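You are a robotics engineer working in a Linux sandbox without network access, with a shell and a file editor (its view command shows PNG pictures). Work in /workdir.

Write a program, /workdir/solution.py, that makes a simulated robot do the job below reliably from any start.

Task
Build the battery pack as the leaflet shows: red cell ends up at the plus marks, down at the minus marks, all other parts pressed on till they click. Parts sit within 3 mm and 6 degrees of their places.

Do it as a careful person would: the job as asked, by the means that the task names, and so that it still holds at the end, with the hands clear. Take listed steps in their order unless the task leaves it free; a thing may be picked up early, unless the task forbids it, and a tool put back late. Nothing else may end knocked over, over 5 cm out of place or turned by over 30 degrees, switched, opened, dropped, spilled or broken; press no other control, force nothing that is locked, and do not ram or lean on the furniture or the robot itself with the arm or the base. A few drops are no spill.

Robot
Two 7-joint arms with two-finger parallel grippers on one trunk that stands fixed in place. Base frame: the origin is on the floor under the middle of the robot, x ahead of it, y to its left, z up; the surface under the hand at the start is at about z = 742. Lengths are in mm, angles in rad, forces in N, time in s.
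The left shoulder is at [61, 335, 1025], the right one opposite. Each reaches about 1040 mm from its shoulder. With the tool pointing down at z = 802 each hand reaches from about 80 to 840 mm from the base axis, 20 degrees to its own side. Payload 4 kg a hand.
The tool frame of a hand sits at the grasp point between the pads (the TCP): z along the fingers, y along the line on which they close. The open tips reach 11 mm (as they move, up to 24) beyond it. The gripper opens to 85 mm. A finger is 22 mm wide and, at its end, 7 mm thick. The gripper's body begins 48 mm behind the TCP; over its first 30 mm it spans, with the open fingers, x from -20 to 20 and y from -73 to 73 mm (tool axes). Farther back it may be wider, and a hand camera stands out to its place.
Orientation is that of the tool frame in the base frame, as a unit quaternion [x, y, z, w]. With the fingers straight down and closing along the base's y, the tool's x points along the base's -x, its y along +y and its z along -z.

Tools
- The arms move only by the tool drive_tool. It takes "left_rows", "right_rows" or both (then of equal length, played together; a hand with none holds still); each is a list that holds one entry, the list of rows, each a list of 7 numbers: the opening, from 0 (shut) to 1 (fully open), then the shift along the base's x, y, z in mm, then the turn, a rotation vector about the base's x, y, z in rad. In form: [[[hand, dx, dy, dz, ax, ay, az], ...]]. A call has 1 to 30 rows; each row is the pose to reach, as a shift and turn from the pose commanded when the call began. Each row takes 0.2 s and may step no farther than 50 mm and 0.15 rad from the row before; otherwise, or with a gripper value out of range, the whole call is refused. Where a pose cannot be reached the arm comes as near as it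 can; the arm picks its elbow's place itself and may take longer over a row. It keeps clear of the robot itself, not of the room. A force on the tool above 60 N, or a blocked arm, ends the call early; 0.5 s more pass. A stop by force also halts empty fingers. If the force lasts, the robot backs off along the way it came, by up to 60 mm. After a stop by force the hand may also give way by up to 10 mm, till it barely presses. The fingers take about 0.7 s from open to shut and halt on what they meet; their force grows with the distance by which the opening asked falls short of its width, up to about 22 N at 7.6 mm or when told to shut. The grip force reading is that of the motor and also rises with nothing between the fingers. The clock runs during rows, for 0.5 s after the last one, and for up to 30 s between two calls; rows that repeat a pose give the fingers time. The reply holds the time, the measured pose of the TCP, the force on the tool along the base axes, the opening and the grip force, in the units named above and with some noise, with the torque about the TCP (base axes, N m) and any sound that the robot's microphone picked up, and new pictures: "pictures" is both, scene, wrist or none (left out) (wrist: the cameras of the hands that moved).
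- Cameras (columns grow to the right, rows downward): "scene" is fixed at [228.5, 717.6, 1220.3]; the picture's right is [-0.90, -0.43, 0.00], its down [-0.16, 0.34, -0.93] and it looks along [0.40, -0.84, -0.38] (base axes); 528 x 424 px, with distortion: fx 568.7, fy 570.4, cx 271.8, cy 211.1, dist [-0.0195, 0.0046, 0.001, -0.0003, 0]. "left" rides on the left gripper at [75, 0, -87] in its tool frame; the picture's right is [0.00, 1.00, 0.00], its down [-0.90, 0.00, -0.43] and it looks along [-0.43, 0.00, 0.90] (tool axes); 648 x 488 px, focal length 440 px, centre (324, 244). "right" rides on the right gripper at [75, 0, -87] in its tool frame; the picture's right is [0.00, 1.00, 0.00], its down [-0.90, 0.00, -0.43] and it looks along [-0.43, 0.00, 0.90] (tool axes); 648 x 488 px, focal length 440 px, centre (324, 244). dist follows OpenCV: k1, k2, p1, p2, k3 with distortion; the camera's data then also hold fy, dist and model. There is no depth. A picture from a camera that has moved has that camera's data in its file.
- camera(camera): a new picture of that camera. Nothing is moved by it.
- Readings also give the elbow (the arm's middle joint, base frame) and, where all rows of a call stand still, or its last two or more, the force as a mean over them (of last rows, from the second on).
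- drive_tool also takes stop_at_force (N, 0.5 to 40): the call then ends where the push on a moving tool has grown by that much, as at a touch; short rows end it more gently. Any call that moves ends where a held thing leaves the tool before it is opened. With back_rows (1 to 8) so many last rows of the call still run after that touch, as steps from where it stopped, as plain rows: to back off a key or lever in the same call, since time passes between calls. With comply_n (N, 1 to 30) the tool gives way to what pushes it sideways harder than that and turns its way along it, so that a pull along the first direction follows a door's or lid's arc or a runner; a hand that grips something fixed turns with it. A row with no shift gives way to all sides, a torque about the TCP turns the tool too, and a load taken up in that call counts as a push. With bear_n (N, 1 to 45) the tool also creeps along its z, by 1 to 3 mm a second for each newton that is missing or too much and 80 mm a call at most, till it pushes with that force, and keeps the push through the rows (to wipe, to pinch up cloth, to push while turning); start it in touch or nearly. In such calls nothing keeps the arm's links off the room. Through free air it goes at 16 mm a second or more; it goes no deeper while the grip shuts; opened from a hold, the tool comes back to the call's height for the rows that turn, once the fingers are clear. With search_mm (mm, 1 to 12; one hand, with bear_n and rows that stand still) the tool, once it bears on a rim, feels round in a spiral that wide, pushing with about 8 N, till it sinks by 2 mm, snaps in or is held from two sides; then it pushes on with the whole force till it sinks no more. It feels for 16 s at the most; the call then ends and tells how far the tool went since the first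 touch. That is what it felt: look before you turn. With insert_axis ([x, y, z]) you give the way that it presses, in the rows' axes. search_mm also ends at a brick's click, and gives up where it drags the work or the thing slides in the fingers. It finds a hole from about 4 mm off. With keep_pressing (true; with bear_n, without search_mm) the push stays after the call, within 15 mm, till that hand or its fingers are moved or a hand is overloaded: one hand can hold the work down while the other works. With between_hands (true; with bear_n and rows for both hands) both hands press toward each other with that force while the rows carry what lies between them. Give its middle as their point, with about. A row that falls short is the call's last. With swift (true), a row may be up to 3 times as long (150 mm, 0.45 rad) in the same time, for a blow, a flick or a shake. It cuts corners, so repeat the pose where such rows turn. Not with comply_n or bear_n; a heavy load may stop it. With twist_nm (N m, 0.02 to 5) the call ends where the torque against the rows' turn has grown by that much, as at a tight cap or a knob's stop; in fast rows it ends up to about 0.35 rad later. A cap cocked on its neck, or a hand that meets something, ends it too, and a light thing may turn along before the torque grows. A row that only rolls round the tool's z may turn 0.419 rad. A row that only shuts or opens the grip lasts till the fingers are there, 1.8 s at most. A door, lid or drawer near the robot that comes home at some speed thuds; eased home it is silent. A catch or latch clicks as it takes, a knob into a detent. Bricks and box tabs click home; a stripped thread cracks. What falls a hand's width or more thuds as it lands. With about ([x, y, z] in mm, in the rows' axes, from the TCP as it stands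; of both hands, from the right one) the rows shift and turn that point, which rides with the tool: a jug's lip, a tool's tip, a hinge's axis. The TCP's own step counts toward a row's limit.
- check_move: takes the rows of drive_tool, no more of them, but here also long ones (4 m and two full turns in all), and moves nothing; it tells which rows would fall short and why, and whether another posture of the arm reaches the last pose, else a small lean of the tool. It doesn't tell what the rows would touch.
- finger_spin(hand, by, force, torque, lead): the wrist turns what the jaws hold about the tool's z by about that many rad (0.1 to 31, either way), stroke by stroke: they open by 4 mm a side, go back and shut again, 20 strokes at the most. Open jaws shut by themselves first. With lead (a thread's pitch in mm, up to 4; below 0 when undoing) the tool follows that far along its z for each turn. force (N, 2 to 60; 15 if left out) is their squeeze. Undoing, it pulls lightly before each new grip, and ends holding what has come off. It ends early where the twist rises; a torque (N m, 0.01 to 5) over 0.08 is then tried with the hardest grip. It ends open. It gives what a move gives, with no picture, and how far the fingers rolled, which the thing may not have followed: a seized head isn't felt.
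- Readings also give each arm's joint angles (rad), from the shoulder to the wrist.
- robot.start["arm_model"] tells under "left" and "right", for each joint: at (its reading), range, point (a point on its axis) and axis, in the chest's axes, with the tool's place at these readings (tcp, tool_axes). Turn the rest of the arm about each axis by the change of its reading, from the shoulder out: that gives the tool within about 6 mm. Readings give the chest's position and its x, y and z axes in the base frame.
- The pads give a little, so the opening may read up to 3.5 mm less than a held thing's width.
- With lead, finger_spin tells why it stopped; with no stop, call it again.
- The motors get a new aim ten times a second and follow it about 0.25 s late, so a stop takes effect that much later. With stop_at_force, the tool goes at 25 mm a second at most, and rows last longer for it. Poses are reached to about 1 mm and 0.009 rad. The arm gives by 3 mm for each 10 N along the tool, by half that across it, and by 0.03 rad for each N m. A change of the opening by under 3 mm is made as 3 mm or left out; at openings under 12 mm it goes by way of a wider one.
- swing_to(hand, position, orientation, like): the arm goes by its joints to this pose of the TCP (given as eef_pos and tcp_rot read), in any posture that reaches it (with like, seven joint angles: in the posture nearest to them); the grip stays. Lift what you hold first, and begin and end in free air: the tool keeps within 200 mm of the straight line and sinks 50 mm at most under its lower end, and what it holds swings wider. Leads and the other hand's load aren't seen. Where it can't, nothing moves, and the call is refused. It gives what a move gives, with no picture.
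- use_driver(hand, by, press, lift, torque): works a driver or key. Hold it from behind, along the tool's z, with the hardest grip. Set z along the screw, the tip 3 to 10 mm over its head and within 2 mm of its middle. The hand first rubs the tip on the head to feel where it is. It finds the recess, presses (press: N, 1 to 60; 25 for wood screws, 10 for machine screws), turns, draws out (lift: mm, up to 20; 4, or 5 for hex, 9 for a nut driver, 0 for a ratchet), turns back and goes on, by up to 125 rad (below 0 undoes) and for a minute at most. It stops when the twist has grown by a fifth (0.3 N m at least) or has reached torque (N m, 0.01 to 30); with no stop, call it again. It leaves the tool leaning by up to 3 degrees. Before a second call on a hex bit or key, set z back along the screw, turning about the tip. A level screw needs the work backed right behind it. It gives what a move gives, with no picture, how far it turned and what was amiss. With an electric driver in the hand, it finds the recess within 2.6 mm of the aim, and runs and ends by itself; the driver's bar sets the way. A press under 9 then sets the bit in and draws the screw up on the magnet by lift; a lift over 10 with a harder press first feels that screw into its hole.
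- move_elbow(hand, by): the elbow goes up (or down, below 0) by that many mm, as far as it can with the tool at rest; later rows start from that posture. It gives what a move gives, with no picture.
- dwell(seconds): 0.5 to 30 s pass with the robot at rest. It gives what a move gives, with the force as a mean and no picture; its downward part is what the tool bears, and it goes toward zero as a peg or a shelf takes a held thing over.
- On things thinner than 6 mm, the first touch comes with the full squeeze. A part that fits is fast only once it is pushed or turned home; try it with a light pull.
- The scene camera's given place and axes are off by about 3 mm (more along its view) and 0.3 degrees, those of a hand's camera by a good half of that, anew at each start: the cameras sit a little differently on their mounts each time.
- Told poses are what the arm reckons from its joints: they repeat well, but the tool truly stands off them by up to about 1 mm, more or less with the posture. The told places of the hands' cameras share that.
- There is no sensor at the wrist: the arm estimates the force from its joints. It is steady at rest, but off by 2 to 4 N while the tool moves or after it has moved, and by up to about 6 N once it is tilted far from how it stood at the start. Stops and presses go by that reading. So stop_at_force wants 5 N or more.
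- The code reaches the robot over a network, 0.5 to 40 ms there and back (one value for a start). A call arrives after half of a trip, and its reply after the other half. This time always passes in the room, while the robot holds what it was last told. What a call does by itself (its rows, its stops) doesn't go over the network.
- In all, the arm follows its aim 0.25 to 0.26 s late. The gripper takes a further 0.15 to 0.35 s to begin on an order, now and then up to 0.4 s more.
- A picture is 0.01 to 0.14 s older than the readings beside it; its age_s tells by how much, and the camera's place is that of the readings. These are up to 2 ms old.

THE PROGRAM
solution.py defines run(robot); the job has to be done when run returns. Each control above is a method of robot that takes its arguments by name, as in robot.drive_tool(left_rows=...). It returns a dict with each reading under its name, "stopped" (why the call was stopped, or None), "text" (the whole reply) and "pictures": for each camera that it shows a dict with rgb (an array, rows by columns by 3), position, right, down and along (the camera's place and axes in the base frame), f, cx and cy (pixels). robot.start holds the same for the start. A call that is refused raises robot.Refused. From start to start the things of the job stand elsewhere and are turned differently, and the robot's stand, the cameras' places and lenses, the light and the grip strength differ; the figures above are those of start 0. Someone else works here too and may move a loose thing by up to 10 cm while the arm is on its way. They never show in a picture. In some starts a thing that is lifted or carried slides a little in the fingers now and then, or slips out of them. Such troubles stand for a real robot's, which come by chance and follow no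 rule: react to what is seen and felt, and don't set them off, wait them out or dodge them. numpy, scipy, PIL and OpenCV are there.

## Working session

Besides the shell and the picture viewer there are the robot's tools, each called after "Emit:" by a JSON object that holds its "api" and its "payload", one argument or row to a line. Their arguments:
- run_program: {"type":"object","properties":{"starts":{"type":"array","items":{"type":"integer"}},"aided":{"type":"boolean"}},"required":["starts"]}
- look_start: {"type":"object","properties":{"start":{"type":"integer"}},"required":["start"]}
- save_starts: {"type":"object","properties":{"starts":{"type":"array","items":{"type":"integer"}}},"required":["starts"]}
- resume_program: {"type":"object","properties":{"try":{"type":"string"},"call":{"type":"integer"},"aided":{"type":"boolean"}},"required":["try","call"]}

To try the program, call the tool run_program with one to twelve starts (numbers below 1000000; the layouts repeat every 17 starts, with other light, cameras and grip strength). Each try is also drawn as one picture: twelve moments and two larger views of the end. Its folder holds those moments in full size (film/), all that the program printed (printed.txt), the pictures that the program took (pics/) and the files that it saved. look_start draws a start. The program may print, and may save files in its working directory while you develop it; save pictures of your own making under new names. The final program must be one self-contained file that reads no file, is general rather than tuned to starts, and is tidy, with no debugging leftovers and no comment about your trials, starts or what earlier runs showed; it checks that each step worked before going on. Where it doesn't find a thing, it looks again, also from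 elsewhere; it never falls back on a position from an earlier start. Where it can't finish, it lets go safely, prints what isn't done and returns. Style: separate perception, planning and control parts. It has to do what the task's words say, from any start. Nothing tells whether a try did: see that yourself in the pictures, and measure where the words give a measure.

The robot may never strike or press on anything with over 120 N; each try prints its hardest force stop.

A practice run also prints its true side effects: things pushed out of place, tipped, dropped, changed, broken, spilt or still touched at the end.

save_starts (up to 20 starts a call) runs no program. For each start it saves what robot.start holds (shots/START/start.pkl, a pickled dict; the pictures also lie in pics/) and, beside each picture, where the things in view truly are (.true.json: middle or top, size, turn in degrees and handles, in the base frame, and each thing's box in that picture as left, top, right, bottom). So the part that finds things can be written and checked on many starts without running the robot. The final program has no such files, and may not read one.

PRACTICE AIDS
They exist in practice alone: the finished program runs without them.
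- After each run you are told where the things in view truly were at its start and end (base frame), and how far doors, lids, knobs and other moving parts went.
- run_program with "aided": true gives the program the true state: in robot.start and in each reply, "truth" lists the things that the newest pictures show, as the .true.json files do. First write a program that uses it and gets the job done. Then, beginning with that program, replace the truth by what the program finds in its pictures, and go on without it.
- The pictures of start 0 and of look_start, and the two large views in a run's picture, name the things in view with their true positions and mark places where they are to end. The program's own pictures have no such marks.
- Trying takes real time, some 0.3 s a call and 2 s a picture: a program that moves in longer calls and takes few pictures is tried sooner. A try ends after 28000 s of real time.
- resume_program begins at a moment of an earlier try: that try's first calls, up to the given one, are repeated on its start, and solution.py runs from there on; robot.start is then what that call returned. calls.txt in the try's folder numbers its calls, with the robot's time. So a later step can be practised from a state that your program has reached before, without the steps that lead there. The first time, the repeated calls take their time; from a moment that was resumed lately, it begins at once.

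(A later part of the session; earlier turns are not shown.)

```bash
cd /workdir && cat src/a_head.py src/b_shapes.py
```

```text
"""Builds the seven-cell battery pack of the leaflet with a two-armed robot.

The file has five parts: geometry, the shapes of the things, perception (finding those
shapes in the hand cameras' pictures), planning (grasps, postures, paths) and control.
Lengths are in mm, angles in rad, and a pose is a 4 x 4 matrix.
"""
import copy
import itertools
import math
import re
from contextlib import contextmanager, suppress
from dataclasses import dataclass, replace
from functools import lru_cache

import cv2
import numpy as np
from scipy.sparse.csgraph import dijkstra
from scipy.spatial.transform import Rotation

HANDS = ("left", "right")
UP = np.array([0.0, 0.0, 1.0])
TABLE_Z = 741.0     # between the bare top and the 2 mm mat on it


class Trouble(Exception):
    """A step did not work."""


def LOG(*words):
    with open('log.txt', 'a') as file:
        print(*words, file=file)


def KEEP(builder, view, count=[0]):
    import pickle
    count[0] += 1
    LOG('VIEW', count[0])
    pickle.dump({'shot': builder.rig.last_shot, 'mount': {h: c.mount for h, c in builder.cameras.items()}, 'gains': view.gains, 'start': {k: builder.rig.robot.start[k] for k in ('arm_model', 'chest position', 'chest axes')}, 'hand': builder.rig.last_hand, 'truth': builder.rig.truth,
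                 'things': [(t.kind.name, t.frame) for t in builder.scene.things], 'seated': [(s.kind.name, s.frame) for s in SEATS if s in builder.scene.seated],
                 'room': (builder.scene.room.mat_low, builder.scene.room.mat_high, builder.scene.room.fixtures[2][1]),
                 'load': builder.load and (builder.load.thing.kind.name, builder.load.frame)}, open('view%03d.pkl' % count[0], 'wb'))


# ======================================================================================
# Geometry
# ======================================================================================

def pose(position=(0, 0, 0), rotation=np.eye(3)):
    result = np.eye(4)
    result[:3, :3] = rotation
    result[:3, 3] = position
    return result


def turn(axis, degrees):
    """The pose that turns about the axis "x", "y" or "z"."""
    return pose(rotation=Rotation.from_euler(axis, degrees, degrees=True).as_matrix())


def shift(x=0.0, y=0.0, z=0.0):
    return pose((x, y, z))


def inverse(frame):
    return pose(-frame[:3, :3].T @ frame[:3, 3], frame[:3, :3].T)


def carry(frame, points):
    """Points given in a frame (or in a stack of frames), in the frame's parent."""
    return points @ np.swapaxes(frame[..., :3, :3], -1, -2) + frame[..., None, :3, 3]


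def unit(vectors):
    return vectors / np.maximum(np.linalg.norm(vectors, axis=-1, keepdims=True), 1e-9)


def rotation_between(start, end):
    return Rotation.from_matrix(end[:3, :3] @ start[:3, :3].T).as_rotvec()


def nudged(frame, twists, pivot, axes=np.eye(3)):
    """The frame shifted and turned about its point `pivot` by twists given in `axes`."""
    twists = np.asarray(twists, float)
    spin = Rotation.from_rotvec(twists[..., 3:] @ axes.T).as_matrix()
    result = np.zeros(twists.shape[:-1] + (4, 4))
    result[..., :3, :3] = spin @ frame[:3, :3]
    result[..., :3, 3] = (frame[:3, :3] @ pivot + frame[:3, 3] + twists[..., :3] @ axes.T
                          - result[..., :3, :3] @ pivot)
    result[..., 3, 3] = 1.0
    return result


def spread(shape, first, second):
    """How far a shape's points lie apart, at most, in two poses."""
    return np.linalg.norm(carry(first, shape.corners) - carry(second, shape.corners), axis=1).max()


class Solid:
    """A convex prism of one paint, with rounded edges. A print is a thin one that has no bulk."""

    def __init__(self, outline, low, high, paint, rounding=0.0, is_print=False):
        outline = np.asarray(outline, float)
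        count = len(outline)
        here = np.arange(count)
        after = (here + 1) % count
        sides = outline[after] - outline
        self.paint, self.rounding, self.is_print = paint, rounding, is_print
        self.corners = np.vstack([np.c_[outline, np.full(count, z)] for z in (low, high)])
        self.normals = np.vstack([unit(np.c_[sides[:, 1], -sides[:, 0], np.zeros(count)]),
                                  -UP, UP])
        self.edges = np.vstack([np.c_[here, after, here, np.full(count, count)],
                                np.c_[here + count, after + count, here, np.full(count, count + 1)],
                                np.c_[after, after + count, here, after]])

    def placed(self, frame):
        moved = copy.copy(self)
        moved.corners, moved.normals = carry(frame, self.corners), self.normals @ frame[:3, :3].T
        return moved

    def surface(self, spacing):
        """Evenly spread points on the faces, with their normals and areas."""
        count = len(self.corners) // 2
        points, normals, areas = [], [], []
        faces = [[i, (i + 1) % count, (i + 1) % count + count, i + count] for i in range(count)]
        faces += [list(range(count)), list(range(count, 2 * count))]
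        for face, normal in zip(faces, self.normals):
            ring = self.corners[face]
            along = unit(ring[1] - ring[0])
            axes = np.array([along, np.cross(normal, along)])
            flat = (ring - ring[0]) @ axes.T
            size = np.ptp(flat, axis=0)
            steps = np.maximum(np.round(size / spacing), 1).astype(int)
            grid = (np.mgrid[:steps[0], :steps[1]].reshape(2, -1).T + 0.5) * size / steps
            grid += flat.min(axis=0)
            contour = flat.astype(np.float32)
            grid = grid[[cv2.pointPolygonTest(contour, tuple(p), False) >= 0 for p in grid]]
            points.append(ring[0] + grid @ axes)
            normals.append(np.tile(normal, (len(grid), 1)))
            areas.append(np.full(len(grid), cv2.contourArea(contour) / max(len(grid), 1)))
        return np.vstack(points), np.vstack(normals), np.concatenate(areas)


def block(x0, x1, y0, y1, z0, z1, paint, **finish):
    return Solid([(x0, y0), (x1, y0), (x1, y1), (x0, y1)], z0, z1, paint, **finish)


def drum(radius, z0, z1, paint, x=0.0, y=0.0, **finish):
    angles = np.arange(20) * math.pi / 10
    outline = 1.008 * radius * np.c_[np.cos(angles), np.sin(angles)] + (x, y)
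    return Solid(outline, z0, z1, paint, **finish)


class Shape:
    """A rigid thing made of solids."""

    def __init__(self, solids, spacing=4.0):
        self.solids, self.spacing = solids, spacing
        self.paints = np.array([s.paint for s in solids])
        self.roundings = np.array([s.rounding for s in solids])
        self.bulky = np.array([not s.is_print for s in solids])
        self.normals = np.vstack([s.normals for s in solids])
        self.offsets = np.concatenate([(s.corners @ s.normals.T).max(axis=0) for s in solids])
        self.first_face = np.cumsum([0] + [len(s.normals) for s in solids[:-1]])
        first_corner = np.cumsum([0] + [len(s.corners) for s in solids[:-1]])
        self.corners = np.vstack([s.corners for s in solids])
        self.edges = np.vstack([
            np.c_[s.edges + (c, c, f, f), np.full(len(s.edges), index)]
            for index, (s, c, f) in enumerate(zip(solids, first_corner, self.first_face))])
        self.middles = np.array([s.corners.mean(axis=0) for s in solids])
        self.centre = (self.corners.min(axis=0) + self.corners.max(axis=0)) / 2
        self.radius = np.linalg.norm(self.corners - self.centre, axis=1).max()
        self._skin = None

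    def gaps(self, points):
        """How far points lie outside each solid (below zero: inside)."""
        return np.maximum.reduceat(points @ self.normals.T - self.offsets, self.first_face, axis=-1)

    def cast(self, eye, rays):
        """For unit rays from one point: the distance to the first solid met, and its index."""
        depth, index = np.full(len(rays), np.inf), np.full(len(rays), -1)
        near = np.linalg.norm(np.cross(rays, self.centre - eye), axis=1) < self.radius
        if near.any():
            slope = (rays[near] @ self.normals.T).astype(np.float32)
            slope[slope == 0] = 1e-9
            reach = (self.offsets - self.normals @ eye).astype(np.float32) / slope
            enter = np.maximum.reduceat(np.where(slope < 0, reach, -np.inf), self.first_face, axis=1)
            leave = np.minimum.reduceat(np.where(slope > 0, reach, np.inf), self.first_face, axis=1)
            enter[(enter > leave) | (enter < 0)] = np.inf
            depth[near] = enter.min(axis=1)
            index[near] = np.where(np.isfinite(depth[near]), enter.argmin(axis=1), -1)
        return depth, index

    @property
    def skin(self):
        """Points on the outer surface: places, normals, areas and paints."""
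        if self._skin is None:
            pieces = [(*s.surface(self.spacing / 2 if s.is_print else self.spacing), s.paint)
                      for s in self.solids]
            points, normals, areas = (np.concatenate([p[k] for p in pieces]) for k in range(3))
            paints = np.concatenate([np.full(len(p[0]), p[3]) for p in pieces])
            bare = (self.gaps(points + 0.03 * normals).min(axis=1) > 0) & (areas > 1.0)
            self._skin = points[bare], normals[bare], areas[bare], paints[bare]
        return self._skin


# ======================================================================================
# The shapes of the things
# ======================================================================================

DARK, LIGHT, GREY, RED, ORANGE, TEAL, BLUE, BOARD, GOLD, MAT, CLUTTER, ANY = range(12)

SOCKET_X = 26.0 * np.arange(-3, 4)      # along the base, from its red post to its black one
FILM = 0.1                              # thickness given to a print


def patch(x0, x1, y0, y1, z, paint):
    return block(x0, x1, y0, y1, z, z + FILM, paint, is_print=True)


def spot(radius, z, paint, x=0.0, y=0.0):
    return drum(radius, z, z + FILM, paint, x, y, is_print=True)


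def base_solids():
    solids = [block(-177, 179.5, -33.6, 33.6, 0, 4, DARK), block(-93.5, 93.5, -15.5, 15.5, 4, 20, DARK),
              block(-117, -95, -12, 12, 4, 66, RED), drum(3.7, 66, 83, RED, -106),
              block(95, 117, -12, 12, 4, 66, DARK), drum(5.2, 66, 83, DARK, 106),
              block(-165, -135, -5, 5, 4, 17, GREY),
              block(151, 165, -20, 4, 4, 17, LIGHT),
              block(151, 165, 6, 20, 4, 17, LIGHT)]
    for index, x in enumerate(SOCKET_X):
        solids.append(spot(12.3, 20, ANY, x))
        for y in (-25, 25):
            if index % 2:
                solids.append(patch(x - 6.5, x + 6.5, y - 1.75, y + 1.75, 4, LIGHT))
            else:
                solids += [patch(x - 6.5, x + 6.5, y - 1.75, y + 1.75, 4, RED),
                           patch(x - 1.75, x + 1.75, y + 1.75, y + 6.5, 4, RED),
                           patch(x - 1.75, x + 1.75, y - 6.5, y - 1.75, 4, RED)]
    return solids


def holder_solids():
    arc = np.linspace(-math.pi / 2, math.pi / 2, 11)
    end = np.vstack([[(93.5, -15.5)], np.c_[105.5 + 15.5 * np.cos(arc), 15.5 * np.sin(arc)], [(93.5, 15.5)]])
    solids = [Solid(-end, 0, 18, RED), Solid(end, 0, 18, GREY), block(-93.5, 93.5, -15.5, 15.5, 0, 18, GREY)]
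    for z in (-FILM, 18):
        solids += [spot(11.2, z, ANY, x) for x in SOCKET_X]
        solids += [spot(4.7, z, ANY, -106), spot(6.0, z, ANY, 106)]
    return solids


RACK_HOLES = [(x, -24.0) for x in (-60, -20, 20, 60)] + [(x, 24.0) for x in (-40, 0, 40)]

BASE = Shape(base_solids(), spacing=9.0)
HOLDER = Shape(holder_solids(), spacing=6.0)
CELL = Shape([drum(10.5, -35, 25.3, TEAL, rounding=1.2), drum(10.5, 25.3, 34, RED, rounding=0.3),
              drum(4.3, 34, 35, LIGHT), spot(8.7, -35 - FILM, LIGHT)], spacing=5.0)
LINK = Shape([block(-25, 25, -11.3, 11.3, 10, 22, BLUE, rounding=1.2), block(-18.2, 18.2, -4, 4, 22, 23, LIGHT),
              drum(10.7, 0, 10, ANY, -13), drum(10.7, 0, 10, ANY, 13)], spacing=3.5)
CAP = Shape([drum(12, 10, 22, RED, rounding=0.6), drum(10.7, 0, 10, ANY), drum(4.8, 22, 27.5, ANY),
             drum(4.8, 27.5, 29, GOLD, rounding=0.5)], spacing=3.0)
MODULE = Shape([block(-15, 15, -25, 25, 8, 20, BOARD, rounding=1.2), block(-4, 4, -17.2, 1, 0, 8, LIGHT),
                block(-4, 4, 9, 17.2, 0, 8, LIGHT), patch(-7, 7, -21.3, -17, 20, LIGHT),
                patch(-5, 5, 8.5, 16.8, 20, DARK), patch(-9.5, -3.5, -4.5, -0.5, 20, DARK),
                patch(1.8, 7.8, -4.5, -0.5, 20, DARK)], spacing=3.0)
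FUSE = Shape([block(-14.4, 14.4, -4, 4, 10.5, 29, ORANGE, rounding=0.6),
              block(-15.5, 15.5, -5, 5, 29, 32, ORANGE, rounding=0.8), block(-12, 12, -1.5, 1.5, 0, 10.5, ORANGE, rounding=0.3),
              *(block(x, x + 8.1, y, y + FILM, 0.7, 10.5, ANY, is_print=True)
                for x in (-11.8, 3.7) for y in (-1.5 - FILM, 1.5))], spacing=3.0)
RACK = Shape([block(-80, 80, -44, 44, 0, 4, LIGHT)]
             + [drum(14, 4, 20, LIGHT, x, y) for x, y in RACK_HOLES]
             + [spot(11.5, 20, ANY, x, y) for x, y in RACK_HOLES], spacing=9.0)
STAND = Shape([block(-24, 24, -51.5, 51.5, 0, 3, LIGHT), block(-7, 7, -3, 35, 3, 13, LIGHT),
               block(-15, 15, -42, -32, 3, 16, LIGHT)], spacing=6.0)
SIDEWAYS = pose(rotation=np.array([[0.0, 0, 1], [1, 0, 0], [0, 1, 0]]))     # outlines in y and z
LEAFLET = Shape([Solid([(-96.5, 0), (-93, 0), (46, 262), (43, 264)], -210, 210, CLUTTER).placed(SIDEWAYS),
                 Solid([(-90, 0), (96, 0), (45, 255)], -203, 203, ANY).placed(SIDEWAYS),
                 patch(-210, 210, -150, -97, 0, MAT), patch(-260, -210, -150, 0, 0, MAT),
                 patch(210, 260, -150, 0, 0, MAT)], spacing=22.0)


def tip_reach(width):
    """How far the fingertips stand beyond the TCP at an opening."""
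    return 10.8 + 0.92 * (math.sqrt(57.15 ** 2 - (width / 2 - 4.6) ** 2) - 42.8)


def bar(start, end, radius):
    """The outline of a straight bar between two points."""
    along = radius * unit(np.subtract(end, start))
    across = np.array([-along[1], along[0]])
    return [start - along - across, end + along - across, end + along + across, start - along + across]


def pad_solids(width):
    tip, bevel = tip_reach(width), 3.0
    outline = [(-11, tip - 38), (11, tip - 38), (11, tip - bevel), (11 - bevel, tip),
               (bevel - 11, tip), (-11, tip - bevel)]
    pad = Solid(outline, -width / 2 - 6.6, -width / 2, ANY).placed(turn("x", 90))
    return [pad, pad.placed(turn("z", 180))]


@lru_cache(maxsize=64)
def gripper_shape(width):
    """The hand in its tool frame, with its linkage, body and cameras."""
    tip, half = tip_reach(width), width / 2
    knuckle, crank = np.array([half + 26, tip - 52]), np.array([62.5, -67 - 0.33 * width])
    back = block(-7.5, 7.5, half + 6.6, half + 13.5, tip - 42, tip - 6.5, ANY)
    finger = [block(-13.5, 13.5, half + 1, half + 14, tip - 52, tip - 39, ANY),
              Solid(bar(knuckle, crank, 6.5), -13.5, 13.5, ANY).placed(SIDEWAYS),
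              Solid(bar(np.array([half + 10, tip - 46]), knuckle, 6), -13.5, 13.5, ANY).placed(SIDEWAYS),
              Solid(bar(np.array([half + 3, tip - 58]), np.array([13.0, -86]), 6.5), -19, 19, ANY).placed(SIDEWAYS)]
    body = [Solid([(-42, -95), (42, -95), (42, -78), (16, -48), (-16, -48), (-42, -78)], -19, 19, ANY).placed(SIDEWAYS),
            drum(40, -250, -88, ANY), block(-56, -32, -18, 18, -130, -86, ANY),
            block(38, 95, -18, 18, -120, -86, ANY), block(30, 88, -46, 46, -175, -120, ANY)]
    return Shape(pad_solids(width) + [s.placed(turn("z", side)) for s in [back, *finger] for side in (0, 180)] + body)
```

```bash
cd /workdir && cat src/c_vision.py
```

```text
# ======================================================================================
# Perception: pictures, and fitting a shape to them
# ======================================================================================

MAT_TINT = np.array([0.645, 1.0, 0.825])
PAINT_WEIGHT = {DARK: 0.25, LIGHT: 0.6, GREY: 0.5, RED: 1.5, CLUTTER: 0.4, ANY: 0.0}
SIGHT_LINES = unit(np.array([(x, y, z) for x in range(-2, 3) for y in range(-2, 3)
                             for z in range(-2, 3) if max(abs(x), abs(y), abs(z)) == 2], float))


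def ramp(values, zero, one):
    return np.clip((values - zero) / (one - zero), 0, 1)


def band(values, low_zero, low_one, high_one, high_zero):
    return ramp(values, low_zero, low_one) * ramp(values, high_zero, high_one)


def white_balance(rgb, gains, cast=0.2):
    """Gains that give the green mat its own tint; the old ones where too little of it shows.
    The old ones may leave a warm or a cool cast of up to `cast`."""
    pixels = cv2.resize(rgb, None, fx=0.25, fy=0.25, interpolation=cv2.INTER_AREA).reshape(-1, 3) + 1.0
    needed = MAT_TINT * pixels[:, 1:2] / pixels
    red, _, blue = np.log(needed / gains).T
    mat = (abs(red + blue) < 0.2) & (abs(red - blue) < cast) & (65 < pixels[:, 1]) & (pixels[:, 1] < 235)
    return np.median(needed[mat], axis=0) if mat.mean() > 0.08 else gains


def paint_maps(rgb):
    """How well each pixel fits each paint, from 0 to 1."""
    hue, saturation, value = cv2.split(cv2.cvtColor(rgb, cv2.COLOR_RGB2HSV))
    hue = (hue + 30) % 360 - 30
    saturation = saturation * value / np.maximum(value, 0.2)
    neutral = ramp(saturation, 0.27, 0.17)
    maps = np.zeros(hue.shape + (ANY + 1,), np.float32)
    maps[..., DARK] = neutral * ramp(value, 0.62, 0.42)
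    maps[..., LIGHT] = neutral * ramp(value, 0.32, 0.55)
    maps[..., GREY] = neutral * ramp(value, 0.18, 0.32)
    maps[..., RED] = band(hue, -25, -12, 12, 21) * ramp(saturation, 0.25, 0.42)
    maps[..., ORANGE] = band(hue, 16, 24, 48, 58) * ramp(saturation + 0.1 * ramp(value, 0.6, 0.9), 0.48, 0.58)
    maps[..., GOLD] = band(hue, 18, 28, 58, 70) * ramp(saturation, 0.2, 0.4)
    maps[..., TEAL] = band(hue, 158, 166, 193, 201) * ramp(saturation, 0.32, 0.44)
    glare = ramp(value, 0.45, 0.75)
    maps[..., BLUE] = band(hue, 200, 210, 235, 245) * ramp(saturation + 0.17 * glare, 0.38, 0.47)
    maps[..., BOARD] = (band(hue, 70, 90, 140, 146) * ramp(saturation + 0.08 * glare, 0.12, 0.22)
                        + band(hue, 140, 146, 150, 157) * ramp(saturation, 0.46, 0.54))
    maps[..., MAT] = band(hue, 138, 145, 157, 163) * band(saturation, 0.22, 0.28, 0.44, 0.5)
    wood = band(hue, 20, 27, 50, 62) * band(saturation, 0.22, 0.29, 0.5, 0.58)
    maps[..., CLUTTER] = 1 - np.maximum(maps[..., MAT], wood)
    return maps


class View:
    """One picture of a hand camera, with what is known about that hand."""

    def __init__(self, shot, mount, gains):
        picture, self.tool = shot.picture, shot.tool
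        self.gains = white_balance(picture["rgb"], gains)
        rgb = np.minimum(picture["rgb"] / 255 * self.gains, self.gains.min())
        self.rgb = cv2.GaussianBlur(rgb.astype(np.float32), (0, 0), 0.6)
        self.maps = paint_maps(self.rgb)
        self.size = np.array(rgb.shape[1::-1])
        self.focal, self.centre = picture["f"], np.array([picture["cx"], picture["cy"]]) - 0.5
        axes = Rotation.from_matrix(np.array([picture[k] for k in ("right", "down", "along")]).T).as_matrix()
        camera = self.tool @ mount @ inverse(self.tool) @ pose(picture["position"], axes)
        self.eye, self.axes = camera[:3, 3], camera[:3, :3]
        self.lens = np.vstack([np.c_[self.focal * np.eye(2), self.centre], UP]) @ inverse(camera)[:3]
        self.hand = gripper_shape(round(shot.width, 1))
        self.hidden = self.cover(self.hand, self.tool, grow=3)
        self.hidden[[0, -1]] = self.hidden[:, [0, -1]] = True
        self.claim([])

    def claim(self, things, afresh=True):
        """Notes for each pixel the depth and the paint of the known thing that it shows."""
        if afresh:
            self.depth = np.where(self.hidden, 0, np.inf).astype(np.float32)
            self.paint = np.full(self.hidden.shape, -1, np.int8)
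        for shape, frame in things:
            rows, columns = 2 * np.array(np.nonzero(self.cover(shape, frame)[::2, ::2]))
            pixels = np.c_[columns, rows] + 0.5
            distance, paint = first_met(self, pixels, [(shape, frame)])
            depth = distance * (self.rays(pixels) @ self.axes[:, 2])
            nearer = depth < self.depth[rows, columns]
            for down, right in ((0, 0), (0, 1), (1, 0), (1, 1)):
                where = rows[nearer] + down, columns[nearer] + right
                self.depth[where], self.paint[where] = depth[nearer], paint[nearer]
        self.depth[self.hidden] = 0

    def project(self, points):
        local = (points - self.eye) @ self.axes
        depth = np.maximum(local[..., 2], 1e-3)
        return self.centre + self.focal * local[..., :2] / depth[..., None], depth

    def rays(self, pixels):
        return unit(np.c_[(pixels - self.centre) / self.focal, np.ones(len(pixels))]) @ self.axes.T

    def on_level(self, pixels, height):
        """Where the pixels' rays meet a level plane."""
        rays = self.rays(pixels)
        return self.eye + rays * ((height - self.eye[2]) / np.minimum(rays[:, 2], -1e-3))[:, None]

    def inside(self, pixels, border=1):
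        return ((pixels > border) & (pixels < self.size - 1 - border)).all(axis=-1)

    def frames(self, shape, frames):
        """Whether a thing may show in the picture, for a pose or a stack of poses."""
        pixels, depth = self.project(carry(frames, shape.centre[None])[..., 0, :])
        return self.inside(pixels, -1.3 * self.focal * shape.radius / depth[..., None]) & (depth > 20)

    def cover(self, shape, frame, grow=0):
        """The mask of the pixels that a thing fills."""
        mask = np.zeros(self.maps.shape[:2], np.uint8)
        for solid in shape.solids:
            pixels, depth = self.project(carry(frame, solid.corners))
            if not solid.is_print and (depth > 20).sum() > len(depth) / 2:
                hull = cv2.convexHull(np.clip(pixels[depth > 5], -9000, 9000).round().astype(np.int32))
                cv2.fillConvexPoly(mask, hull, 1)
        return cv2.dilate(mask, np.ones((2 * grow + 1,) * 2, np.uint8)) > 0

    def sample(self, image, pixels):
        pixels = pixels.astype(np.float32)
        return cv2.remap(image, pixels[..., 0], pixels[..., 1], cv2.INTER_LINEAR,
                         borderMode=cv2.BORDER_REPLICATE)

    def fit_of(self, pixels, paints):
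        columns, rows = np.moveaxis(np.clip(pixels + 0.5, 0, self.size - 1).astype(np.int32), -1, 0)
        return self.maps[rows, columns, paints]

    def evidence(self, frames, points, paints):
        """For points in each of a stack of frames: how well the picture fits their paints, and
        whether that is news, which it is if they are in sight and no known thing explains the paint."""
        matrices = (self.lens @ frames).astype(np.float32)
        across, down, depth = np.swapaxes(matrices[..., :3] @ points.T.astype(np.float32) + matrices[..., 3:], 0, 1)
        depth = np.maximum(depth, 1)
        columns = np.clip(across / depth + 0.5, 0, self.size[0] - 1).astype(np.int32)
        index = np.clip(down / depth + 0.5, 0, self.size[1] - 1).astype(np.int32) * int(self.size[0]) + columns
        return (self.maps.take(index * (ANY + 1) + paints),
                (self.depth.take(index) > depth - 3) & (self.paint.take(index) != paints))


def exposure(shape):
    """For each sight line: which skin points the shape itself does not hide."""
    if not hasattr(shape, "exposed"):
        points = shape.skin[0]
        shape.exposed = np.zeros((len(SIGHT_LINES), len(points)), bool)
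        for index, line in enumerate(SIGHT_LINES):
            eye = shape.centre + 10 * shape.radius * line
            distance = np.linalg.norm(points - eye, axis=1)
            shape.exposed[index] = shape.cast(eye, unit(points - eye))[0] > distance - 1.0
    return shape.exposed


def paint_score(shape, poses, views, count=None, strictness=1.0):
    """For each pose: the skin area seen in its own paint less `strictness` times that seen
    in another, and the area seen at all. Faces seen at a slant count for less."""
    points, normals, areas, paints = shape.skin
    weights = areas * np.array([PAINT_WEIGHT.get(p, 1.0) for p in paints])
    chosen = np.flatnonzero(weights)
    if count and count < len(chosen):
        marks = (np.arange(count) + 0.5) / count * weights.sum()
        chosen = np.searchsorted(np.cumsum(weights), marks)
        weights = np.full(len(weights), weights.sum() / count)
    points, normals, weights, paints = points[chosen], normals[chosen], weights[chosen], paints[chosen]
    exposed = exposure(shape)[:, chosen]
    score, seen = np.zeros(len(poses)), np.zeros(len(poses))
    for view in views:
        near = np.flatnonzero(view.frames(shape, poses))
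        for some in np.array_split(near, len(near) * len(points) // 100000 + 1) if len(near) else ():
            eyes = np.einsum("nij,ni->nj", poses[some, :3, :3], view.eye - poses[some, :3, 3])
            lines = unit(eyes - shape.centre)
            fit, news = view.evidence(poses[some], points, paints)
            area = np.maximum(lines @ normals.T - 0.15, 0) * weights * news
            area *= exposed[(lines @ SIGHT_LINES.T).argmax(axis=1)]
            score[some] += (area * (fit - strictness * (1 - fit))).sum(axis=1)
            seen[some] += area.sum(axis=1)
    return score, seen


def improve(shape, frame, views, scatter, strictness=1.0, rounds=7, tries=90, axes=np.eye(3)):
    """Raises the paint score by a random search that narrows as it goes."""
    random = np.random.default_rng(0)
    middle, scatter = np.zeros(6), np.array(scatter, float)
    for _ in range(rounds):
        twists = middle + scatter * random.standard_normal((tries, 6))
        twists[0] = middle
        score, _ = paint_score(shape, nudged(frame, twists, shape.centre, axes), views, 300, strictness)
        best = twists[np.argsort(-score)[:tries // 7]]
        scatter = 0.35 * scatter + 0.65 * np.sqrt(((best - middle) ** 2).mean(axis=0))
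        middle = best.mean(axis=0)
    return nudged(frame, middle, shape.centre, axes)


def first_met(view, pixels, things):
    """Distance to and paint of the first solid along the pixels' rays (-1 where there is none)."""
    rays = view.rays(pixels)
    depth, paint = np.full(len(rays), np.inf), np.full(len(rays), -1)
    for shape, frame in things:
        distance, index = shape.cast((view.eye - frame[:3, 3]) @ frame[:3, :3], rays @ frame[:3, :3])
        nearer = distance < depth
        depth[nearer], paint[nearer] = distance[nearer], shape.paints[index[nearer]]
    return depth, paint


def outline(shape, frame, view, others, spacing):
    """Points on the shape's visible paint borders: their places on the shape,
    their outward normals in the picture, and the paints inside and outside."""
    eye = (view.eye - frame[:3, 3]) @ frame[:3, :3]
    front = shape.normals @ eye > shape.offsets
    edges = shape.edges[front[shape.edges[:, 2]] != front[shape.edges[:, 3]]]
    pixels, depth = view.project(carry(frame, shape.corners))
    edges = edges[(depth[edges[:, 0]] > 25) & (depth[edges[:, 1]] > 25)]
    spans = pixels[edges[:, 1]] - pixels[edges[:, 0]]
    lengths = np.linalg.norm(spans, axis=1)
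    marks = np.arange(spacing / 2, lengths.sum(), spacing)
    which = np.searchsorted(np.cumsum(lengths), marks)
    share = ((np.cumsum(lengths)[which] - marks) / lengths[which])[:, None]
    points = share * shape.corners[edges[which, 0]] + (1 - share) * shape.corners[edges[which, 1]]
    normals = unit(spans[which] @ [[0, 1], [-1, 0]])
    pixels, _ = view.project(carry(frame, points))
    middles, _ = view.project(carry(frame, shape.middles[edges[which, 4]]))
    normals *= np.sign(((pixels - middles) * normals).sum(axis=1))[:, None]
    shown = view.inside(pixels, 4)
    points, normals, pixels, edges = (a[shown] for a in (points, normals, pixels, edges[which]))
    own = shape.paints[edges[:, 4]]
    things = [(shape, frame), *others]
    distance = np.linalg.norm(points - eye, axis=1)
    depth, _ = first_met(view, pixels, things)
    _, inner = first_met(view, pixels - 1.5 * normals, things)
    beyond, outer = first_met(view, pixels + 1.5 * normals, things)
    keep = (depth > distance - 1.0) & (inner == own) & (outer != own) & (beyond > distance - 4.0)
    first, second = shape.normals[edges[:, 2]], shape.normals[edges[:, 3]]
    mitre = (first + second) / (1 + (first * second).sum(axis=1))[:, None]
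    grazing = unit(np.cross(np.cross(first, second), points - eye))
    grazing *= np.sign((grazing * mitre).sum(axis=1))[:, None]
    points = points + shape.roundings[edges[:, 4], None] * (grazing - mitre)
    return points[keep], normals[keep], own[keep], np.where(outer[keep] < 0, ANY, outer[keep])


def find_borders(view, pixels, normals, inner, outer, reach):
    """How far along each normal the paint border really lies, and how sure that is."""
    steps = np.arange(-reach - 3, reach + 4)
    lines = pixels[:, None] + steps[:, None] * normals[:, None]
    colours = view.sample(view.rgb, lines)
    change = view.fit_of(lines, inner[:, None]) - view.fit_of(lines, outer[:, None])
    fall = (change[:, :-6] + change[:, 1:-5] - change[:, 5:-1] - change[:, 6:]) / 2
    fall = np.clip(fall, 0, 1) + np.where((inner == ANY) & np.isin(outer, (ANY, DARK, GREY)), 0.4, 0.05)[:, None]
    slope = np.linalg.norm(colours[:, 4:-2] - colours[:, 2:-4], axis=-1)
    best = (fall * np.sqrt(slope) * np.exp(-0.5 * (steps[3:-3] / reach) ** 2)).argmax(axis=1)
    rows = np.arange(len(best))
    local = colours[rows[:, None], best[:, None] + np.arange(7)]
    contrast = local[:, 5] - local[:, 1]
    rise = np.maximum((np.diff(local, axis=1) * contrast[:, None]).sum(axis=-1), 0) ** 2 + 1e-12
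    fine = (rise * np.arange(-2.5, 3)).sum(axis=1) / rise.sum(axis=1)
    sure = np.minimum(2 * fall[rows, best], 1) * ramp(np.linalg.norm(contrast, axis=1), 0.02, 0.1)
    return steps[3:-3][best] + fine, sure


@dataclass
class Fit:
    frame: np.ndarray
    found: float        # the share of the visible paint borders that lie where they should
    length: float       # of those borders, in pixels

    @property
    def merit(self):
        return self.found * self.length / (self.length + 25)


def fit_edges(shape, frame, views, doubt, others=(), axes=np.eye(3), reaches=(8, 5, 3, 2), hand=True):
    """Fits the shape's paint borders to the pictures. `doubt` tells how far the given pose may be
    off in `axes`; the other things, and the hand unless told otherwise, may hide the borders.
    Of several pictures each may be shifted by a few pixels, as the cameras' axes are not exact."""
    views = [view for view in views if view.frames(shape, frame)]
    start, doubt, slack = frame, np.asarray(doubt, float), 1.5 * (len(views) > 1)
    state = np.zeros(6 + 2 * len(views))
    for reach in reaches:
        matches, length = [], 0
        for index, view in enumerate(views):
            spacing = np.clip(shape.radius * view.focal / np.linalg.norm(
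                carry(frame, shape.centre[None])[0] - view.eye) / 30, 2.0, 5.0)
            points, normals, inner, outer = outline(
                shape, frame, view, [*others, (view.hand, view.tool)] if hand else others, spacing)
            if len(points) >= 4:
                slide = np.zeros((len(state) - 6, len(points)))
                slide[2 * index:2 * index + 2] = slack * normals.T
                pixels = view.project(carry(frame, points))[0] + normals * (state[6:] @ slide)[:, None]
                offset, sure = find_borders(view, pixels, normals, inner, outer, reach)
                matches.append((view, points, normals, pixels + offset[:, None] * normals, sure, slide))
                length += spacing * len(points)
        if not matches:
            return Fit(start, 0.0, 0)
        sure, slide = (np.hstack([match[k] for match in matches]) for k in (4, 5))
        for scale in (reach / 2, reach / 3, reach / 4):
            probes = nudged(start, (state[:6] + 1e-3 * np.eye(7, 6, -1)) * doubt, shape.centre, axes)
            misses = np.hstack([((view.project(carry(probes, points))[0] - seen) * normals).sum(axis=-1)
                                for view, points, normals, seen, _, _ in matches]) + state[6:] @ slide
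            slopes = np.vstack([(misses[1:] - misses[0]) / 1e-3, slide])
            weighted = slopes * 0.5 * sure / (1 + (misses[0] / scale) ** 2) ** 2
            step = np.linalg.solve(weighted @ slopes.T + np.eye(len(state)), -weighted @ misses[0] - state)
            state = state + step
        frame = nudged(start, state[:6] * doubt, shape.centre, axes)
    return Fit(frame, float(np.mean(sure * (abs(misses[0] + step @ slopes) < 1.3))), length)


@dataclass
class Shot:
    """A picture, with the pose and the opening of the hand that took it."""
    picture: dict
    tool: np.ndarray
    width: float


class HandCamera:
    """Turns one hand's shots into views."""

    def __init__(self):
        self.gains, self.mount = np.ones(3), np.eye(4)

    def calibrate(self, shots):
        """From shots with the hand open: the camera's colour cast, and, by the dark pads, how it really sits."""
        last, pictures = shots[-1], [shot.picture["rgb"] for shot in shots]
        self.gains = white_balance(np.vstack(pictures), self.gains, cast=0.8)
        view = View(Shot({**last.picture, "rgb": np.mean(pictures, axis=0)}, last.tool, last.width),
                    np.eye(4), self.gains)
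        pads = Shape(pad_solids(last.width))
        points, normals, _, _ = outline(pads, last.tool, view, [(view.hand, last.tool)], 4.0)
        offsets = np.mgrid[-6:6.1:0.6, -6:6.1:0.6, -10:10.1:1].reshape(3, -1).T @ view.axes.T
        pixels, _ = view.project(carry(last.tool, points) + offsets[:, None])
        brightness = cv2.GaussianBlur(view.rgb.mean(axis=2), (0, 0), 1.5)
        contrast = view.sample(brightness, pixels + 2 * normals) - view.sample(brightness, pixels - 2 * normals)
        seen = fit_edges(pads, shift(*offsets[contrast.sum(axis=1).argmax()]) @ last.tool, [view],
                         [3, 3, 3, 1e-4, 1e-4, 0.005], axes=view.axes, reaches=(5, 3, 2), hand=False)
        self.mount = inverse(seen.frame) @ last.tool

    def view(self, shot):
        view = View(shot, self.mount, self.gains)
        self.gains = view.gains
        return view
```

```bash
cd /workdir && cat src/d_scene.py
```

```text
# ======================================================================================
# Perception: the things on the table
# ======================================================================================

@dataclass(eq=False)
class Kind:
    """A sort of thing: its shape, how many there are, and how it is told from the rest."""
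    name: str
    shape: Shape
    count: int
    keys: list          # the paints that give it away, each with its middle and its size
    rests: list         # the turns in which it can lie on a level top
    steady: int = 1     # in how many of the first of those it may be set down
    flip: object = None     # the half turn after which it looks much the same

    def resting(self, rest):
        return shift(z=-carry(rest, self.shape.corners)[:, 2].min()) @ rest


UPRIGHT, OVERTURNED, ON_SIDE, ON_END = np.eye(4), turn("x", 180), turn("x", 90), turn("y", 90)
ABOUT = turn("z", 180)
KINDS = {kind.name: kind for kind in [
    Kind("base", BASE, 1, [(RED, (-106, 0, 60), 22)], [UPRIGHT]),
    Kind("holder", HOLDER, 1, [(RED, (-107, 0, 12), 22)], [UPRIGHT, ON_SIDE]),
    Kind("rack", RACK, 1, [(LIGHT, (0, 0, 4), 100)], [UPRIGHT], flip=ABOUT),
    Kind("stand", STAND, 1, [(LIGHT, (0, 0, 3), 60)], [UPRIGHT], flip=ABOUT),
    Kind("cell", CELL, 7, [(TEAL, (0, 0, 0), 20), (RED, (0, 0, 32), 18), (LIGHT, (0, 0, -35), 14)],
         [UPRIGHT, OVERTURNED, ON_SIDE], 3, shift(z=-8) @ OVERTURNED),
    Kind("link", LINK, 3, [(BLUE, (0, 0, 16), 28)], [UPRIGHT, OVERTURNED, ON_SIDE, ON_END], 3),
    Kind("module", MODULE, 1, [(BOARD, (0, 0, 14), 30)],
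         [UPRIGHT, OVERTURNED, ON_SIDE, turn("x", -90), ON_END, turn("y", -90)], 6, ABOUT),
    Kind("fuse", FUSE, 1, [(ORANGE, (0, 0, 21), 20)], [turn("x", 88), OVERTURNED, ON_END, UPRIGHT]),
    Kind("cap", CAP, 1, [(RED, (0, 0, 16), 20)], [UPRIGHT, ON_SIDE, OVERTURNED], 2)]}

GRID_STEP = 4.0
GRID = np.stack(np.mgrid[120:1080:GRID_STEP, -720:560:GRID_STEP, 0:1], axis=-1)[:, :, 0]


def paint_plan(views, paint, height):
    """A plan of the level `height`: the share of the views that show a paint there."""
    fits, news = np.array([view.evidence(shift(z=height)[None], GRID.reshape(-1, 3), paint) for view in views]
                          ).swapaxes(0, 1)
    return ((fits * news).sum(axis=0) / (news.sum(axis=0) + 0.3)).reshape(GRID.shape[:2])


def peaks(plan, size, count):
    """The places of the plan's highest hills of about that size."""
    plan = cv2.GaussianBlur(plan, (0, 0), size / 3 / GRID_STEP)
    tops = (plan == cv2.dilate(plan, np.ones((5, 5), np.uint8))) & (plan > 0.12)
    return GRID[tops][np.argsort(-plan[tops])[:count]]


class Room:
    """The table and what stands fixed round it, placed by the edges of the green mat."""

    def __init__(self, views):
        green = (paint_plan(views, MAT, TABLE_Z) > 0.4).astype(np.uint8)
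        _, labels, stats, _ = cv2.connectedComponentsWithStats(
            cv2.morphologyEx(green, cv2.MORPH_OPEN, np.ones((5, 5), np.uint8)))
        if len(stats) < 2:
            raise Trouble("the work mat is not in sight")
        mat = GRID[labels == 1 + stats[1:, cv2.CC_STAT_AREA].argmax()]
        low = mat.min(axis=0)[:2] - GRID_STEP / 2
        self.place(low, np.array([low[0] + 520, mat[:, 1].max() + GRID_STEP / 2]), views)

    def place(self, mat_low, mat_high, views):
        self.mat_low, self.mat_high = (front, right), (_, left) = mat_low, mat_high
        self.low, self.high = self.mat_low - (260, 65), self.mat_high + (20, 120)
        wall, back = self.low[1], self.high[0]
        self.walls = Shape([block(-900, back, wall - 300, wall, 0, 2000, ANY),
                            block(back, back + 300, wall - 300, 1500, 0, 2000, ANY),
                            block(front + 255, back, left + 125, 1500, 0, TABLE_Z + 270, ANY)])
        self.other_kit = Shape([block(front + 35, front + 210, left + 45, 1500, 0, TABLE_Z + 35, BLUE),
                                block(front + 35, back, left + 150, 1500, 0, TABLE_Z + 35, BLUE),
                                block(front - 5, back, left + 13, 1500, 0, TABLE_Z + 1, BLUE)])
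        self.ground = Shape([block(-900, back, wall, 1500, 0, TABLE_Z - 1, ANY),
                             block(front, front + 520, right, left, 0, TABLE_Z + 1, MAT)]), np.eye(4)
        self.fixtures = [(self.walls, np.eye(4)), (self.other_kit, np.eye(4)), (LEAFLET, self.find_leaflet(views))]
        spots = GRID + (TABLE_Z + 1.5) * UP
        self.open = self.holds(GRID) & (LEAFLET.gaps(carry(inverse(self.fixtures[2][1]), spots))[..., 1] > 8)

    def find_leaflet(self, views):
        """The leaflet stands on the mat and faces the robot."""
        (front, right), (back, left) = self.mat_low, self.mat_high
        poses = np.array([shift(x, y, TABLE_Z + 1) @ turn("z", yaw) for x in np.arange(front + 150, back, 30)
                          for y in np.arange(right + 150, left - 120, 40) for yaw in range(-120, -50, 12)])
        scores, fits = paint_score(LEAFLET, poses, views, 150, strictness=30)[0], []
        while len(fits) < 10 and all(fit.found < 0.47 for fit in fits):
            guess = poses[scores.argmax()]
            scores[np.linalg.norm((poses - guess)[:, :2, 3], axis=1) < 55] = -np.inf
            guess = improve(LEAFLET, guess, views, [20, 25, 0, 0, 0, 0.1], strictness=30)
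            fits.append(fit_edges(LEAFLET, guess, views, [9, 9, 0.1, 1e-4, 1e-4, 0.03], reaches=(20, 10, 4)))
        return max(fits, key=lambda fit: fit.found).frame

    def floor(self, point):
        """The height of the top at a point."""
        on_mat = (self.mat_low < point[:2]).all() and (point[:2] < self.mat_high).all()
        return TABLE_Z + (1.0 if on_mat else -1.0)

    def holds(self, points, margin=0.0):
        """Which points lie over the part of the table that this kit's things can get to."""
        return ((self.low + margin < points[..., :2]) & (points[..., :2] < self.high - margin)).all(axis=-1)


@dataclass(eq=False)
class Thing:
    kind: Kind
    frame: np.ndarray = None        # None while its place is not known
    last_seen: np.ndarray = None    # the pose in which it was lost, till it has been looked for

    def lose(self):
        if self.frame is not None:
            self.frame, self.last_seen = None, self.frame

    @property
    def body(self):
        return self.kind.shape, self.frame

    @property
    def middle(self):
        return carry(self.frame, self.kind.shape.centre[None])[0]


class Scene:
    """Where everything is that no hand holds."""

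    def __init__(self, views):
        self.room = Room(views)
        self.things = [Thing(kind) for kind in KINDS.values() for _ in range(kind.count)]
        self.base, self.seated = self.things[0], set()

    def all(self, name):
        return [thing for thing in self.things if thing.kind.name == name]

    def known(self, name):
        return [thing for thing in self.all(name) if thing.frame is not None]

    def bodies(self, *but, near=None):
        """The shapes and poses of the fixtures and of the things whose places are known."""
        return self.room.fixtures + [thing.body for thing in self.things if thing.frame is not None
                                     and thing not in but and (near is None or np.linalg.norm(thing.middle - near) < thing.kind.shape.radius + 130)]

    def missing(self):
        """The things that were lost and have not been looked for yet."""
        return [thing for thing in self.things if thing.frame is None and thing.last_seen is not None]

    def obstacles(self, *but):
        """The bodies to keep clear of. What was lost on the table may still be there."""
        shadows = [(thing.kind.shape, self.settled(thing.kind, thing.last_seen)) for thing in self.missing()]
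        return self.bodies(*but) + [(shape, frame) for shape, frame in shadows if frame is not None]

    def over_base(self, points):
        """Whether any of some points lies over the base's plate."""
        return self.base.frame is not None and (
            BASE.gaps(carry(inverse(self.base.frame), points) * (1, 1, 0) + 2 * UP)[:, 0] < -1.5).any()

    def settled(self, kind, frame):
        """The pose set flat on the top or the rack under it, or None if it leans or lies higher."""
        up = frame[2, :3]
        ups = np.array([rest[2, :3] for rest in kind.rests])
        if kind.shape in (CELL, CAP):
            ups[ups[:, 2] ** 2 < 0.5] = unit(up * (1, 1, 0))
        ups = np.vstack([ups, ups * (-1, -1, 1)])
        flat = frame[:3, :3] @ ups[(ups @ up).argmax()]
        axis = np.cross(flat, UP)
        frame = nudged(frame, np.r_[0, 0, 0, axis], kind.shape.centre)
        middle, corners = carry(frame, kind.shape.centre[None])[0], carry(frame, kind.shape.corners)
        floor, bottom, rack = self.room.floor(middle), corners[:, 2].min(), self.all("rack")[0]
        if kind.shape is CELL and rack.frame is not None and abs(up[2]) > 0.9:
            floor += 4.0 * (RACK.gaps(carry(inverse(rack.frame), middle[None]) * (1, 1, 0) + UP).min() < 0)
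        level = np.linalg.norm(axis) * kind.shape.radius < 4.0 + 0.02 * kind.shape.radius
        clear = kind.name == "base" or not self.over_base(corners[corners[:, 2] < bottom + 3])
        return shift(z=floor - bottom) @ frame if level and clear and abs(bottom - floor) < 6 else None

    def refine(self, kind, frame, views, others):
        """The edge fit near a pose. What lies flat is kept flat."""
        flat, spin = self.settled(kind, frame), 4.0 / kind.shape.radius
        if flat is None:
            fit = fit_edges(kind.shape, frame, views, [3, 3, 2, spin, spin, spin], others)
            flat = self.settled(kind, fit.frame)
            if flat is None:
                return fit
        return fit_edges(kind.shape, flat, views, [3, 3, 0.7 if kind.name == "base" else 0.3, 0.004, 0.004, spin], others)

    def guesses(self, kind, views):
        """Rough poses round the patches of a kind's paints that no known thing explains."""
        turns = np.array([turn("z", angle) for angle in range(0, 360, 15 if kind.shape.radius < 100 else 5)])
        guesses = []
        for rest, (paint, point, size) in itertools.product(map(kind.resting, kind.rests), kind.keys):
            x, y, height = carry(rest, np.array([point], float))[0]
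            if height > 2:
                plan = paint_plan(views, paint, TABLE_Z + height) * self.room.open
                for place in peaks(plan, size, 4 + kind.count):
                    poses = pose(place + TABLE_Z * UP) @ turns @ shift(-x, -y) @ rest
                    guesses.append(poses[paint_score(kind.shape, poses, views, 150, 0.5)[0].argmax()])
        return np.array(guesses).reshape(-1, 4, 4)

    def tumbles(self, kind, views):
        """Rough poses in any turn and at any height, round the places where the views agree on a kind's paint."""
        paint, point, size = kind.keys[0]
        places = (GRID[self.room.open] + (TABLE_Z + np.arange(8, 120, 8))[:, None, None] * UP).reshape(-1, 3)
        fits, news = np.array([view.evidence(np.eye(4)[None], places, paint) for view in views])[:, :, 0].swapaxes(0, 1)
        votes = np.maximum((news * (2 * fits - 1)).sum(axis=0) - 0.9, 0) ** 2
        if not votes.any():
            return np.zeros((0, 4, 4))
        random, count = np.random.default_rng(0), int(60 * kind.shape.radius) + 4000
        poses = nudged(shift(*np.negative(point)), np.c_[places[random.choice(len(places), count, p=votes / votes.sum())],
                                                         Rotation.random(count, 0).as_rotvec()], np.array(point))
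        poses = poses[carry(poses, kind.shape.corners[::5])[..., 2].min(axis=1) > TABLE_Z - 0.3 * kind.shape.radius]
        poses = poses[np.argsort(-paint_score(kind.shape, poses, views, 100, 0.6)[0])[:10]]
        scatter = [5, 5, 5] + [min(0.3, 15 / kind.shape.radius)] * 3
        return np.array([improve(kind.shape, frame, views, scatter) for frame in poses])

    def judge(self, kind, frame, views):
        """The fit near a pose, or near that pose half turned, and how believable it is."""
        shape, verdicts, others = kind.shape, [], self.bodies(near=frame[:3, 3])
        for flip in [UPRIGHT] if kind.flip is None else [UPRIGHT, kind.flip]:
            fit = self.refine(kind, frame @ flip, views, others)
            frame, (score, seen) = fit.frame, paint_score(shape, fit.frame[None], views)
            leaning = self.settled(kind, frame) is None
            buried = kind.name in TWINS and any(
                body.gaps(carry(inverse(place) @ frame, shape.centre[None])).min() < -3 for body, place in others)
            verdicts.append((frame, fit.merit + 0.3 * score[0] / (seen[0] + 50) - 0.15 * leaning - buried))
            if 0: LOG(kind.name, carry(fit.frame, shape.centre[None])[0].round(1), 'tilt %.0f' % np.degrees(np.arccos(np.clip(fit.frame[2, 2], -1, 1))), 'found %.2f len %d ratio %.2f seen %d worth %.2f' % (fit.found, fit.length, score.max() / (seen[0] + 1), seen[0], verdicts[-1][1]))
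        return max(verdicts, key=lambda verdict: verdict[1])

    def examine(self, kind, guesses, views):
        """The most believable pose from some guesses at one place: flat ones first, then leaning ones."""
        scatter, best = max(4.0, kind.keys[0][2] / 6), (None, 0.0)
        for lean, guess in itertools.product((0.0, 0.2) if kind.shape.radius < 50 else (0.0,), guesses):
            frame = improve(kind.shape, guess, views, [scatter, scatter, 15 * lean, lean, lean, 0.12], rounds=5)
            best = max(best, self.judge(kind, frame, views), key=lambda verdict: verdict[1])
            if best[1] > (0.75 if lean else 0.9):
                break
        return best

    def discover(self, kind, views, least):
        """Yields the poses of things of a kind that no known thing explains, the clearest first."""
        guesses, misses = self.guesses(kind, views), 0
        while len(guesses) and misses < 3:
            scores = paint_score(kind.shape, guesses, views, 300, strictness=0.4)[0]
            guesses = guesses[np.argsort(-scores)[:(scores > 15).sum()]]
            if len(guesses):
                middles = carry(guesses, kind.shape.centre[None])[:, 0, :2]
                close = np.flatnonzero(np.linalg.norm(middles - middles[0], axis=1) < 27)[:5]
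                frame, worth = self.examine(kind, guesses[close], views)
                guesses, misses = np.delete(guesses, close[0] if worth > least else close, 0), misses + (worth <= least)
                if worth > least:
                    yield frame

    def dig(self, kind, views, least):
        """Like `discover`, but a part may also lie askew, on other things or in a free seat."""
        while True:
            frames = [*itertools.islice(self.discover(kind, views, least), 1)]
            if kind.name in TWINS:
                frames += [*self.tumbles(kind, views)]
            if self.base.frame is not None:
                frames += [self.base.frame @ seat.frame @ rest for seat in SEATS
                           if seat.kind is kind and seat not in self.seated
                           for rest in ([UPRIGHT, OVERTURNED] if kind.shape is CELL else [UPRIGHT])]
            frame, worth = max((self.judge(kind, frame, views) for frame in frames),
                               key=lambda verdict: verdict[1], default=(None, 0.0))
            LOG('dig', kind.name, len(frames), None if frame is None else frame[:3, 3].round(), round(worth, 2))
            if worth <= least:
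                return
            yield frame

    def search(self, views, lost):
        """Looks for lost things in the views: for the clear cases first, then for the hard ones."""
        for view in views:
            view.claim(self.bodies())
        for (finder, least), kind in itertools.product(((self.discover, 0.72), (self.dig, 0.5)),
                                                       dict.fromkeys(thing.kind for thing in lost)):
            wanted = [thing for thing in lost if thing.kind is kind and thing.frame is None]
            for thing, frame in zip(wanted, finder(kind, views, least)):
                thing.frame = frame
                for view in views:
                    view.claim([thing.body], afresh=False)
        for thing in lost:
            if thing.frame is not None:
                thing.frame = self.refine(thing.kind, thing.frame, views, self.bodies(thing, near=thing.middle)).frame
                LOG('found', thing.kind.name, thing.middle.round(), 'up', thing.frame[2, :3].round(2))

    def track(self, thing, views, in_front=()):
        """Follows a thing that is about where it was. One that is not there is lost."""
        kind, others = thing.kind, [*self.bodies(thing, near=thing.middle), *in_front]
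        fit = self.refine(kind, thing.frame, views, others)
        if fit.length > 40 and fit.found < 0.75:
            for view in views:
                view.claim(others)
            wider = improve(kind.shape, thing.frame, views, [6, 6, 0, 0, 0, 4 / kind.shape.radius])
            for guess in [wider] if kind.flip is None else [wider, fit.frame @ kind.flip]:
                rival = self.refine(kind, guess, views, others)
                fit = rival if rival.merit > fit.merit + 0.06 else fit
        LOG('track', thing.kind.name, (fit.frame - thing.frame)[:3, 3].round(1), np.degrees(rotation_between(thing.frame, fit.frame)).round(1), 'found %.2f len %d' % (fit.found, fit.length))
        if fit.length > 40 and fit.found < 0.35:
            thing.lose()
        else:
            thing.frame = fit.frame
        return thing.frame is not None

    def review(self, views, point=None):
        """Follows the known things, or those near a point, and looks for all that are lost."""
        for thing in self.things:
            if thing.frame is not None and (point is None or np.linalg.norm(thing.middle - point) < thing.kind.shape.radius + 150):
                self.track(thing, views)
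        self.search(views, [thing for thing in self.things if thing.frame is None])

    def in_hand(self, kind, frame, view, firm):
        """A held part's pose in the tool's frame. The pads leave it free to slide and turn between them."""
        shape, axes, held = kind.shape, view.tool[:3, :3], view.tool @ frame
        others = self.bodies(near=held[:3, 3])
        view.claim(others)
        doubt, reaches = [1.5, 0.3, 1.5, 0.004 if firm else 0.1, 1.5 / shape.radius, 0.004], (14, 7, 4, 2)
        fit = fit_edges(shape, held, [view], doubt, others, axes, reaches)
        if fit.found < 0.75:
            down = unit(axes[2, 1] * axes[:, 1] - UP)
            slid = max((fit_edges(shape, shift(*way * down) @ held, [view], doubt, others, axes, reaches)
                        for way in range(4, 25, 4)), key=lambda rival: rival.merit)
            fit = slid if slid.merit > fit.merit + 0.2 else fit
        LOG('in hand', kind.name, (inverse(view.tool) @ fit.frame - frame)[:3, 3].round(1), np.degrees(rotation_between(frame, inverse(view.tool) @ fit.frame)).round(1), 'found %.2f len %d' % (fit.found, fit.length))
        return inverse(view.tool) @ fit.frame

    def settle(self, thing):
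        """A part that was let go lies flat, or else it has tumbled and is lost."""
        thing.last_seen, thing.frame = thing.frame, self.settled(thing.kind, thing.frame)

    def occupant(self, seat):
        """The loose part that stands in a seat, home or not, or None."""
        for thing in self.known(seat.kind.name):
            local = inverse(self.base.frame) @ thing.frame
            home = shift(z=-np.clip((local - seat.frame)[2, 3], 0, seat.catch if seat.button else 0)) @ local
            if min(spread(seat.kind.shape, home, seat.frame @ twin) for twin in TWINS[seat.kind.name]) < 4.5:
                return thing
        return None

    def join(self, thing, seat):
        """Makes a part one with the base."""
        self.things.remove(thing)
        self.seated.add(seat)
        solids = [solid.placed(seat.frame) for solid in seat.kind.shape.solids]
        self.base.kind = replace(self.base.kind, shape=Shape(self.base.kind.shape.solids + solids, BASE.spacing))

    def confirm(self, thing, seat, views):
        """Whether the views show a part in its seat."""
        base, shape = self.base, seat.kind.shape
        thing.frame = base.frame @ seat.frame
        if not self.track(base, views):
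            return False
        goal, spin = base.frame @ seat.frame, 2.0 / shape.radius
        fit = fit_edges(shape, goal, views, [2, 2, 0.5, spin, spin, spin], [base.body])
        LOG('confirm', thing.kind.name, (inverse(goal) @ fit.frame)[:3, 3].round(1), np.degrees(rotation_between(goal, fit.frame)).round(1), 'found %.2f len %d' % (fit.found, fit.length))
        right, wrong = paint_score(shape, np.array([fit.frame, fit.frame @ OVERTURNED]), views)[0]
        LOG('polarity', round(right), round(wrong))
        return fit.merit > 0.35 and spread(shape, fit.frame, goal) < 4.5 and (shape is not CELL or right > wrong)
```

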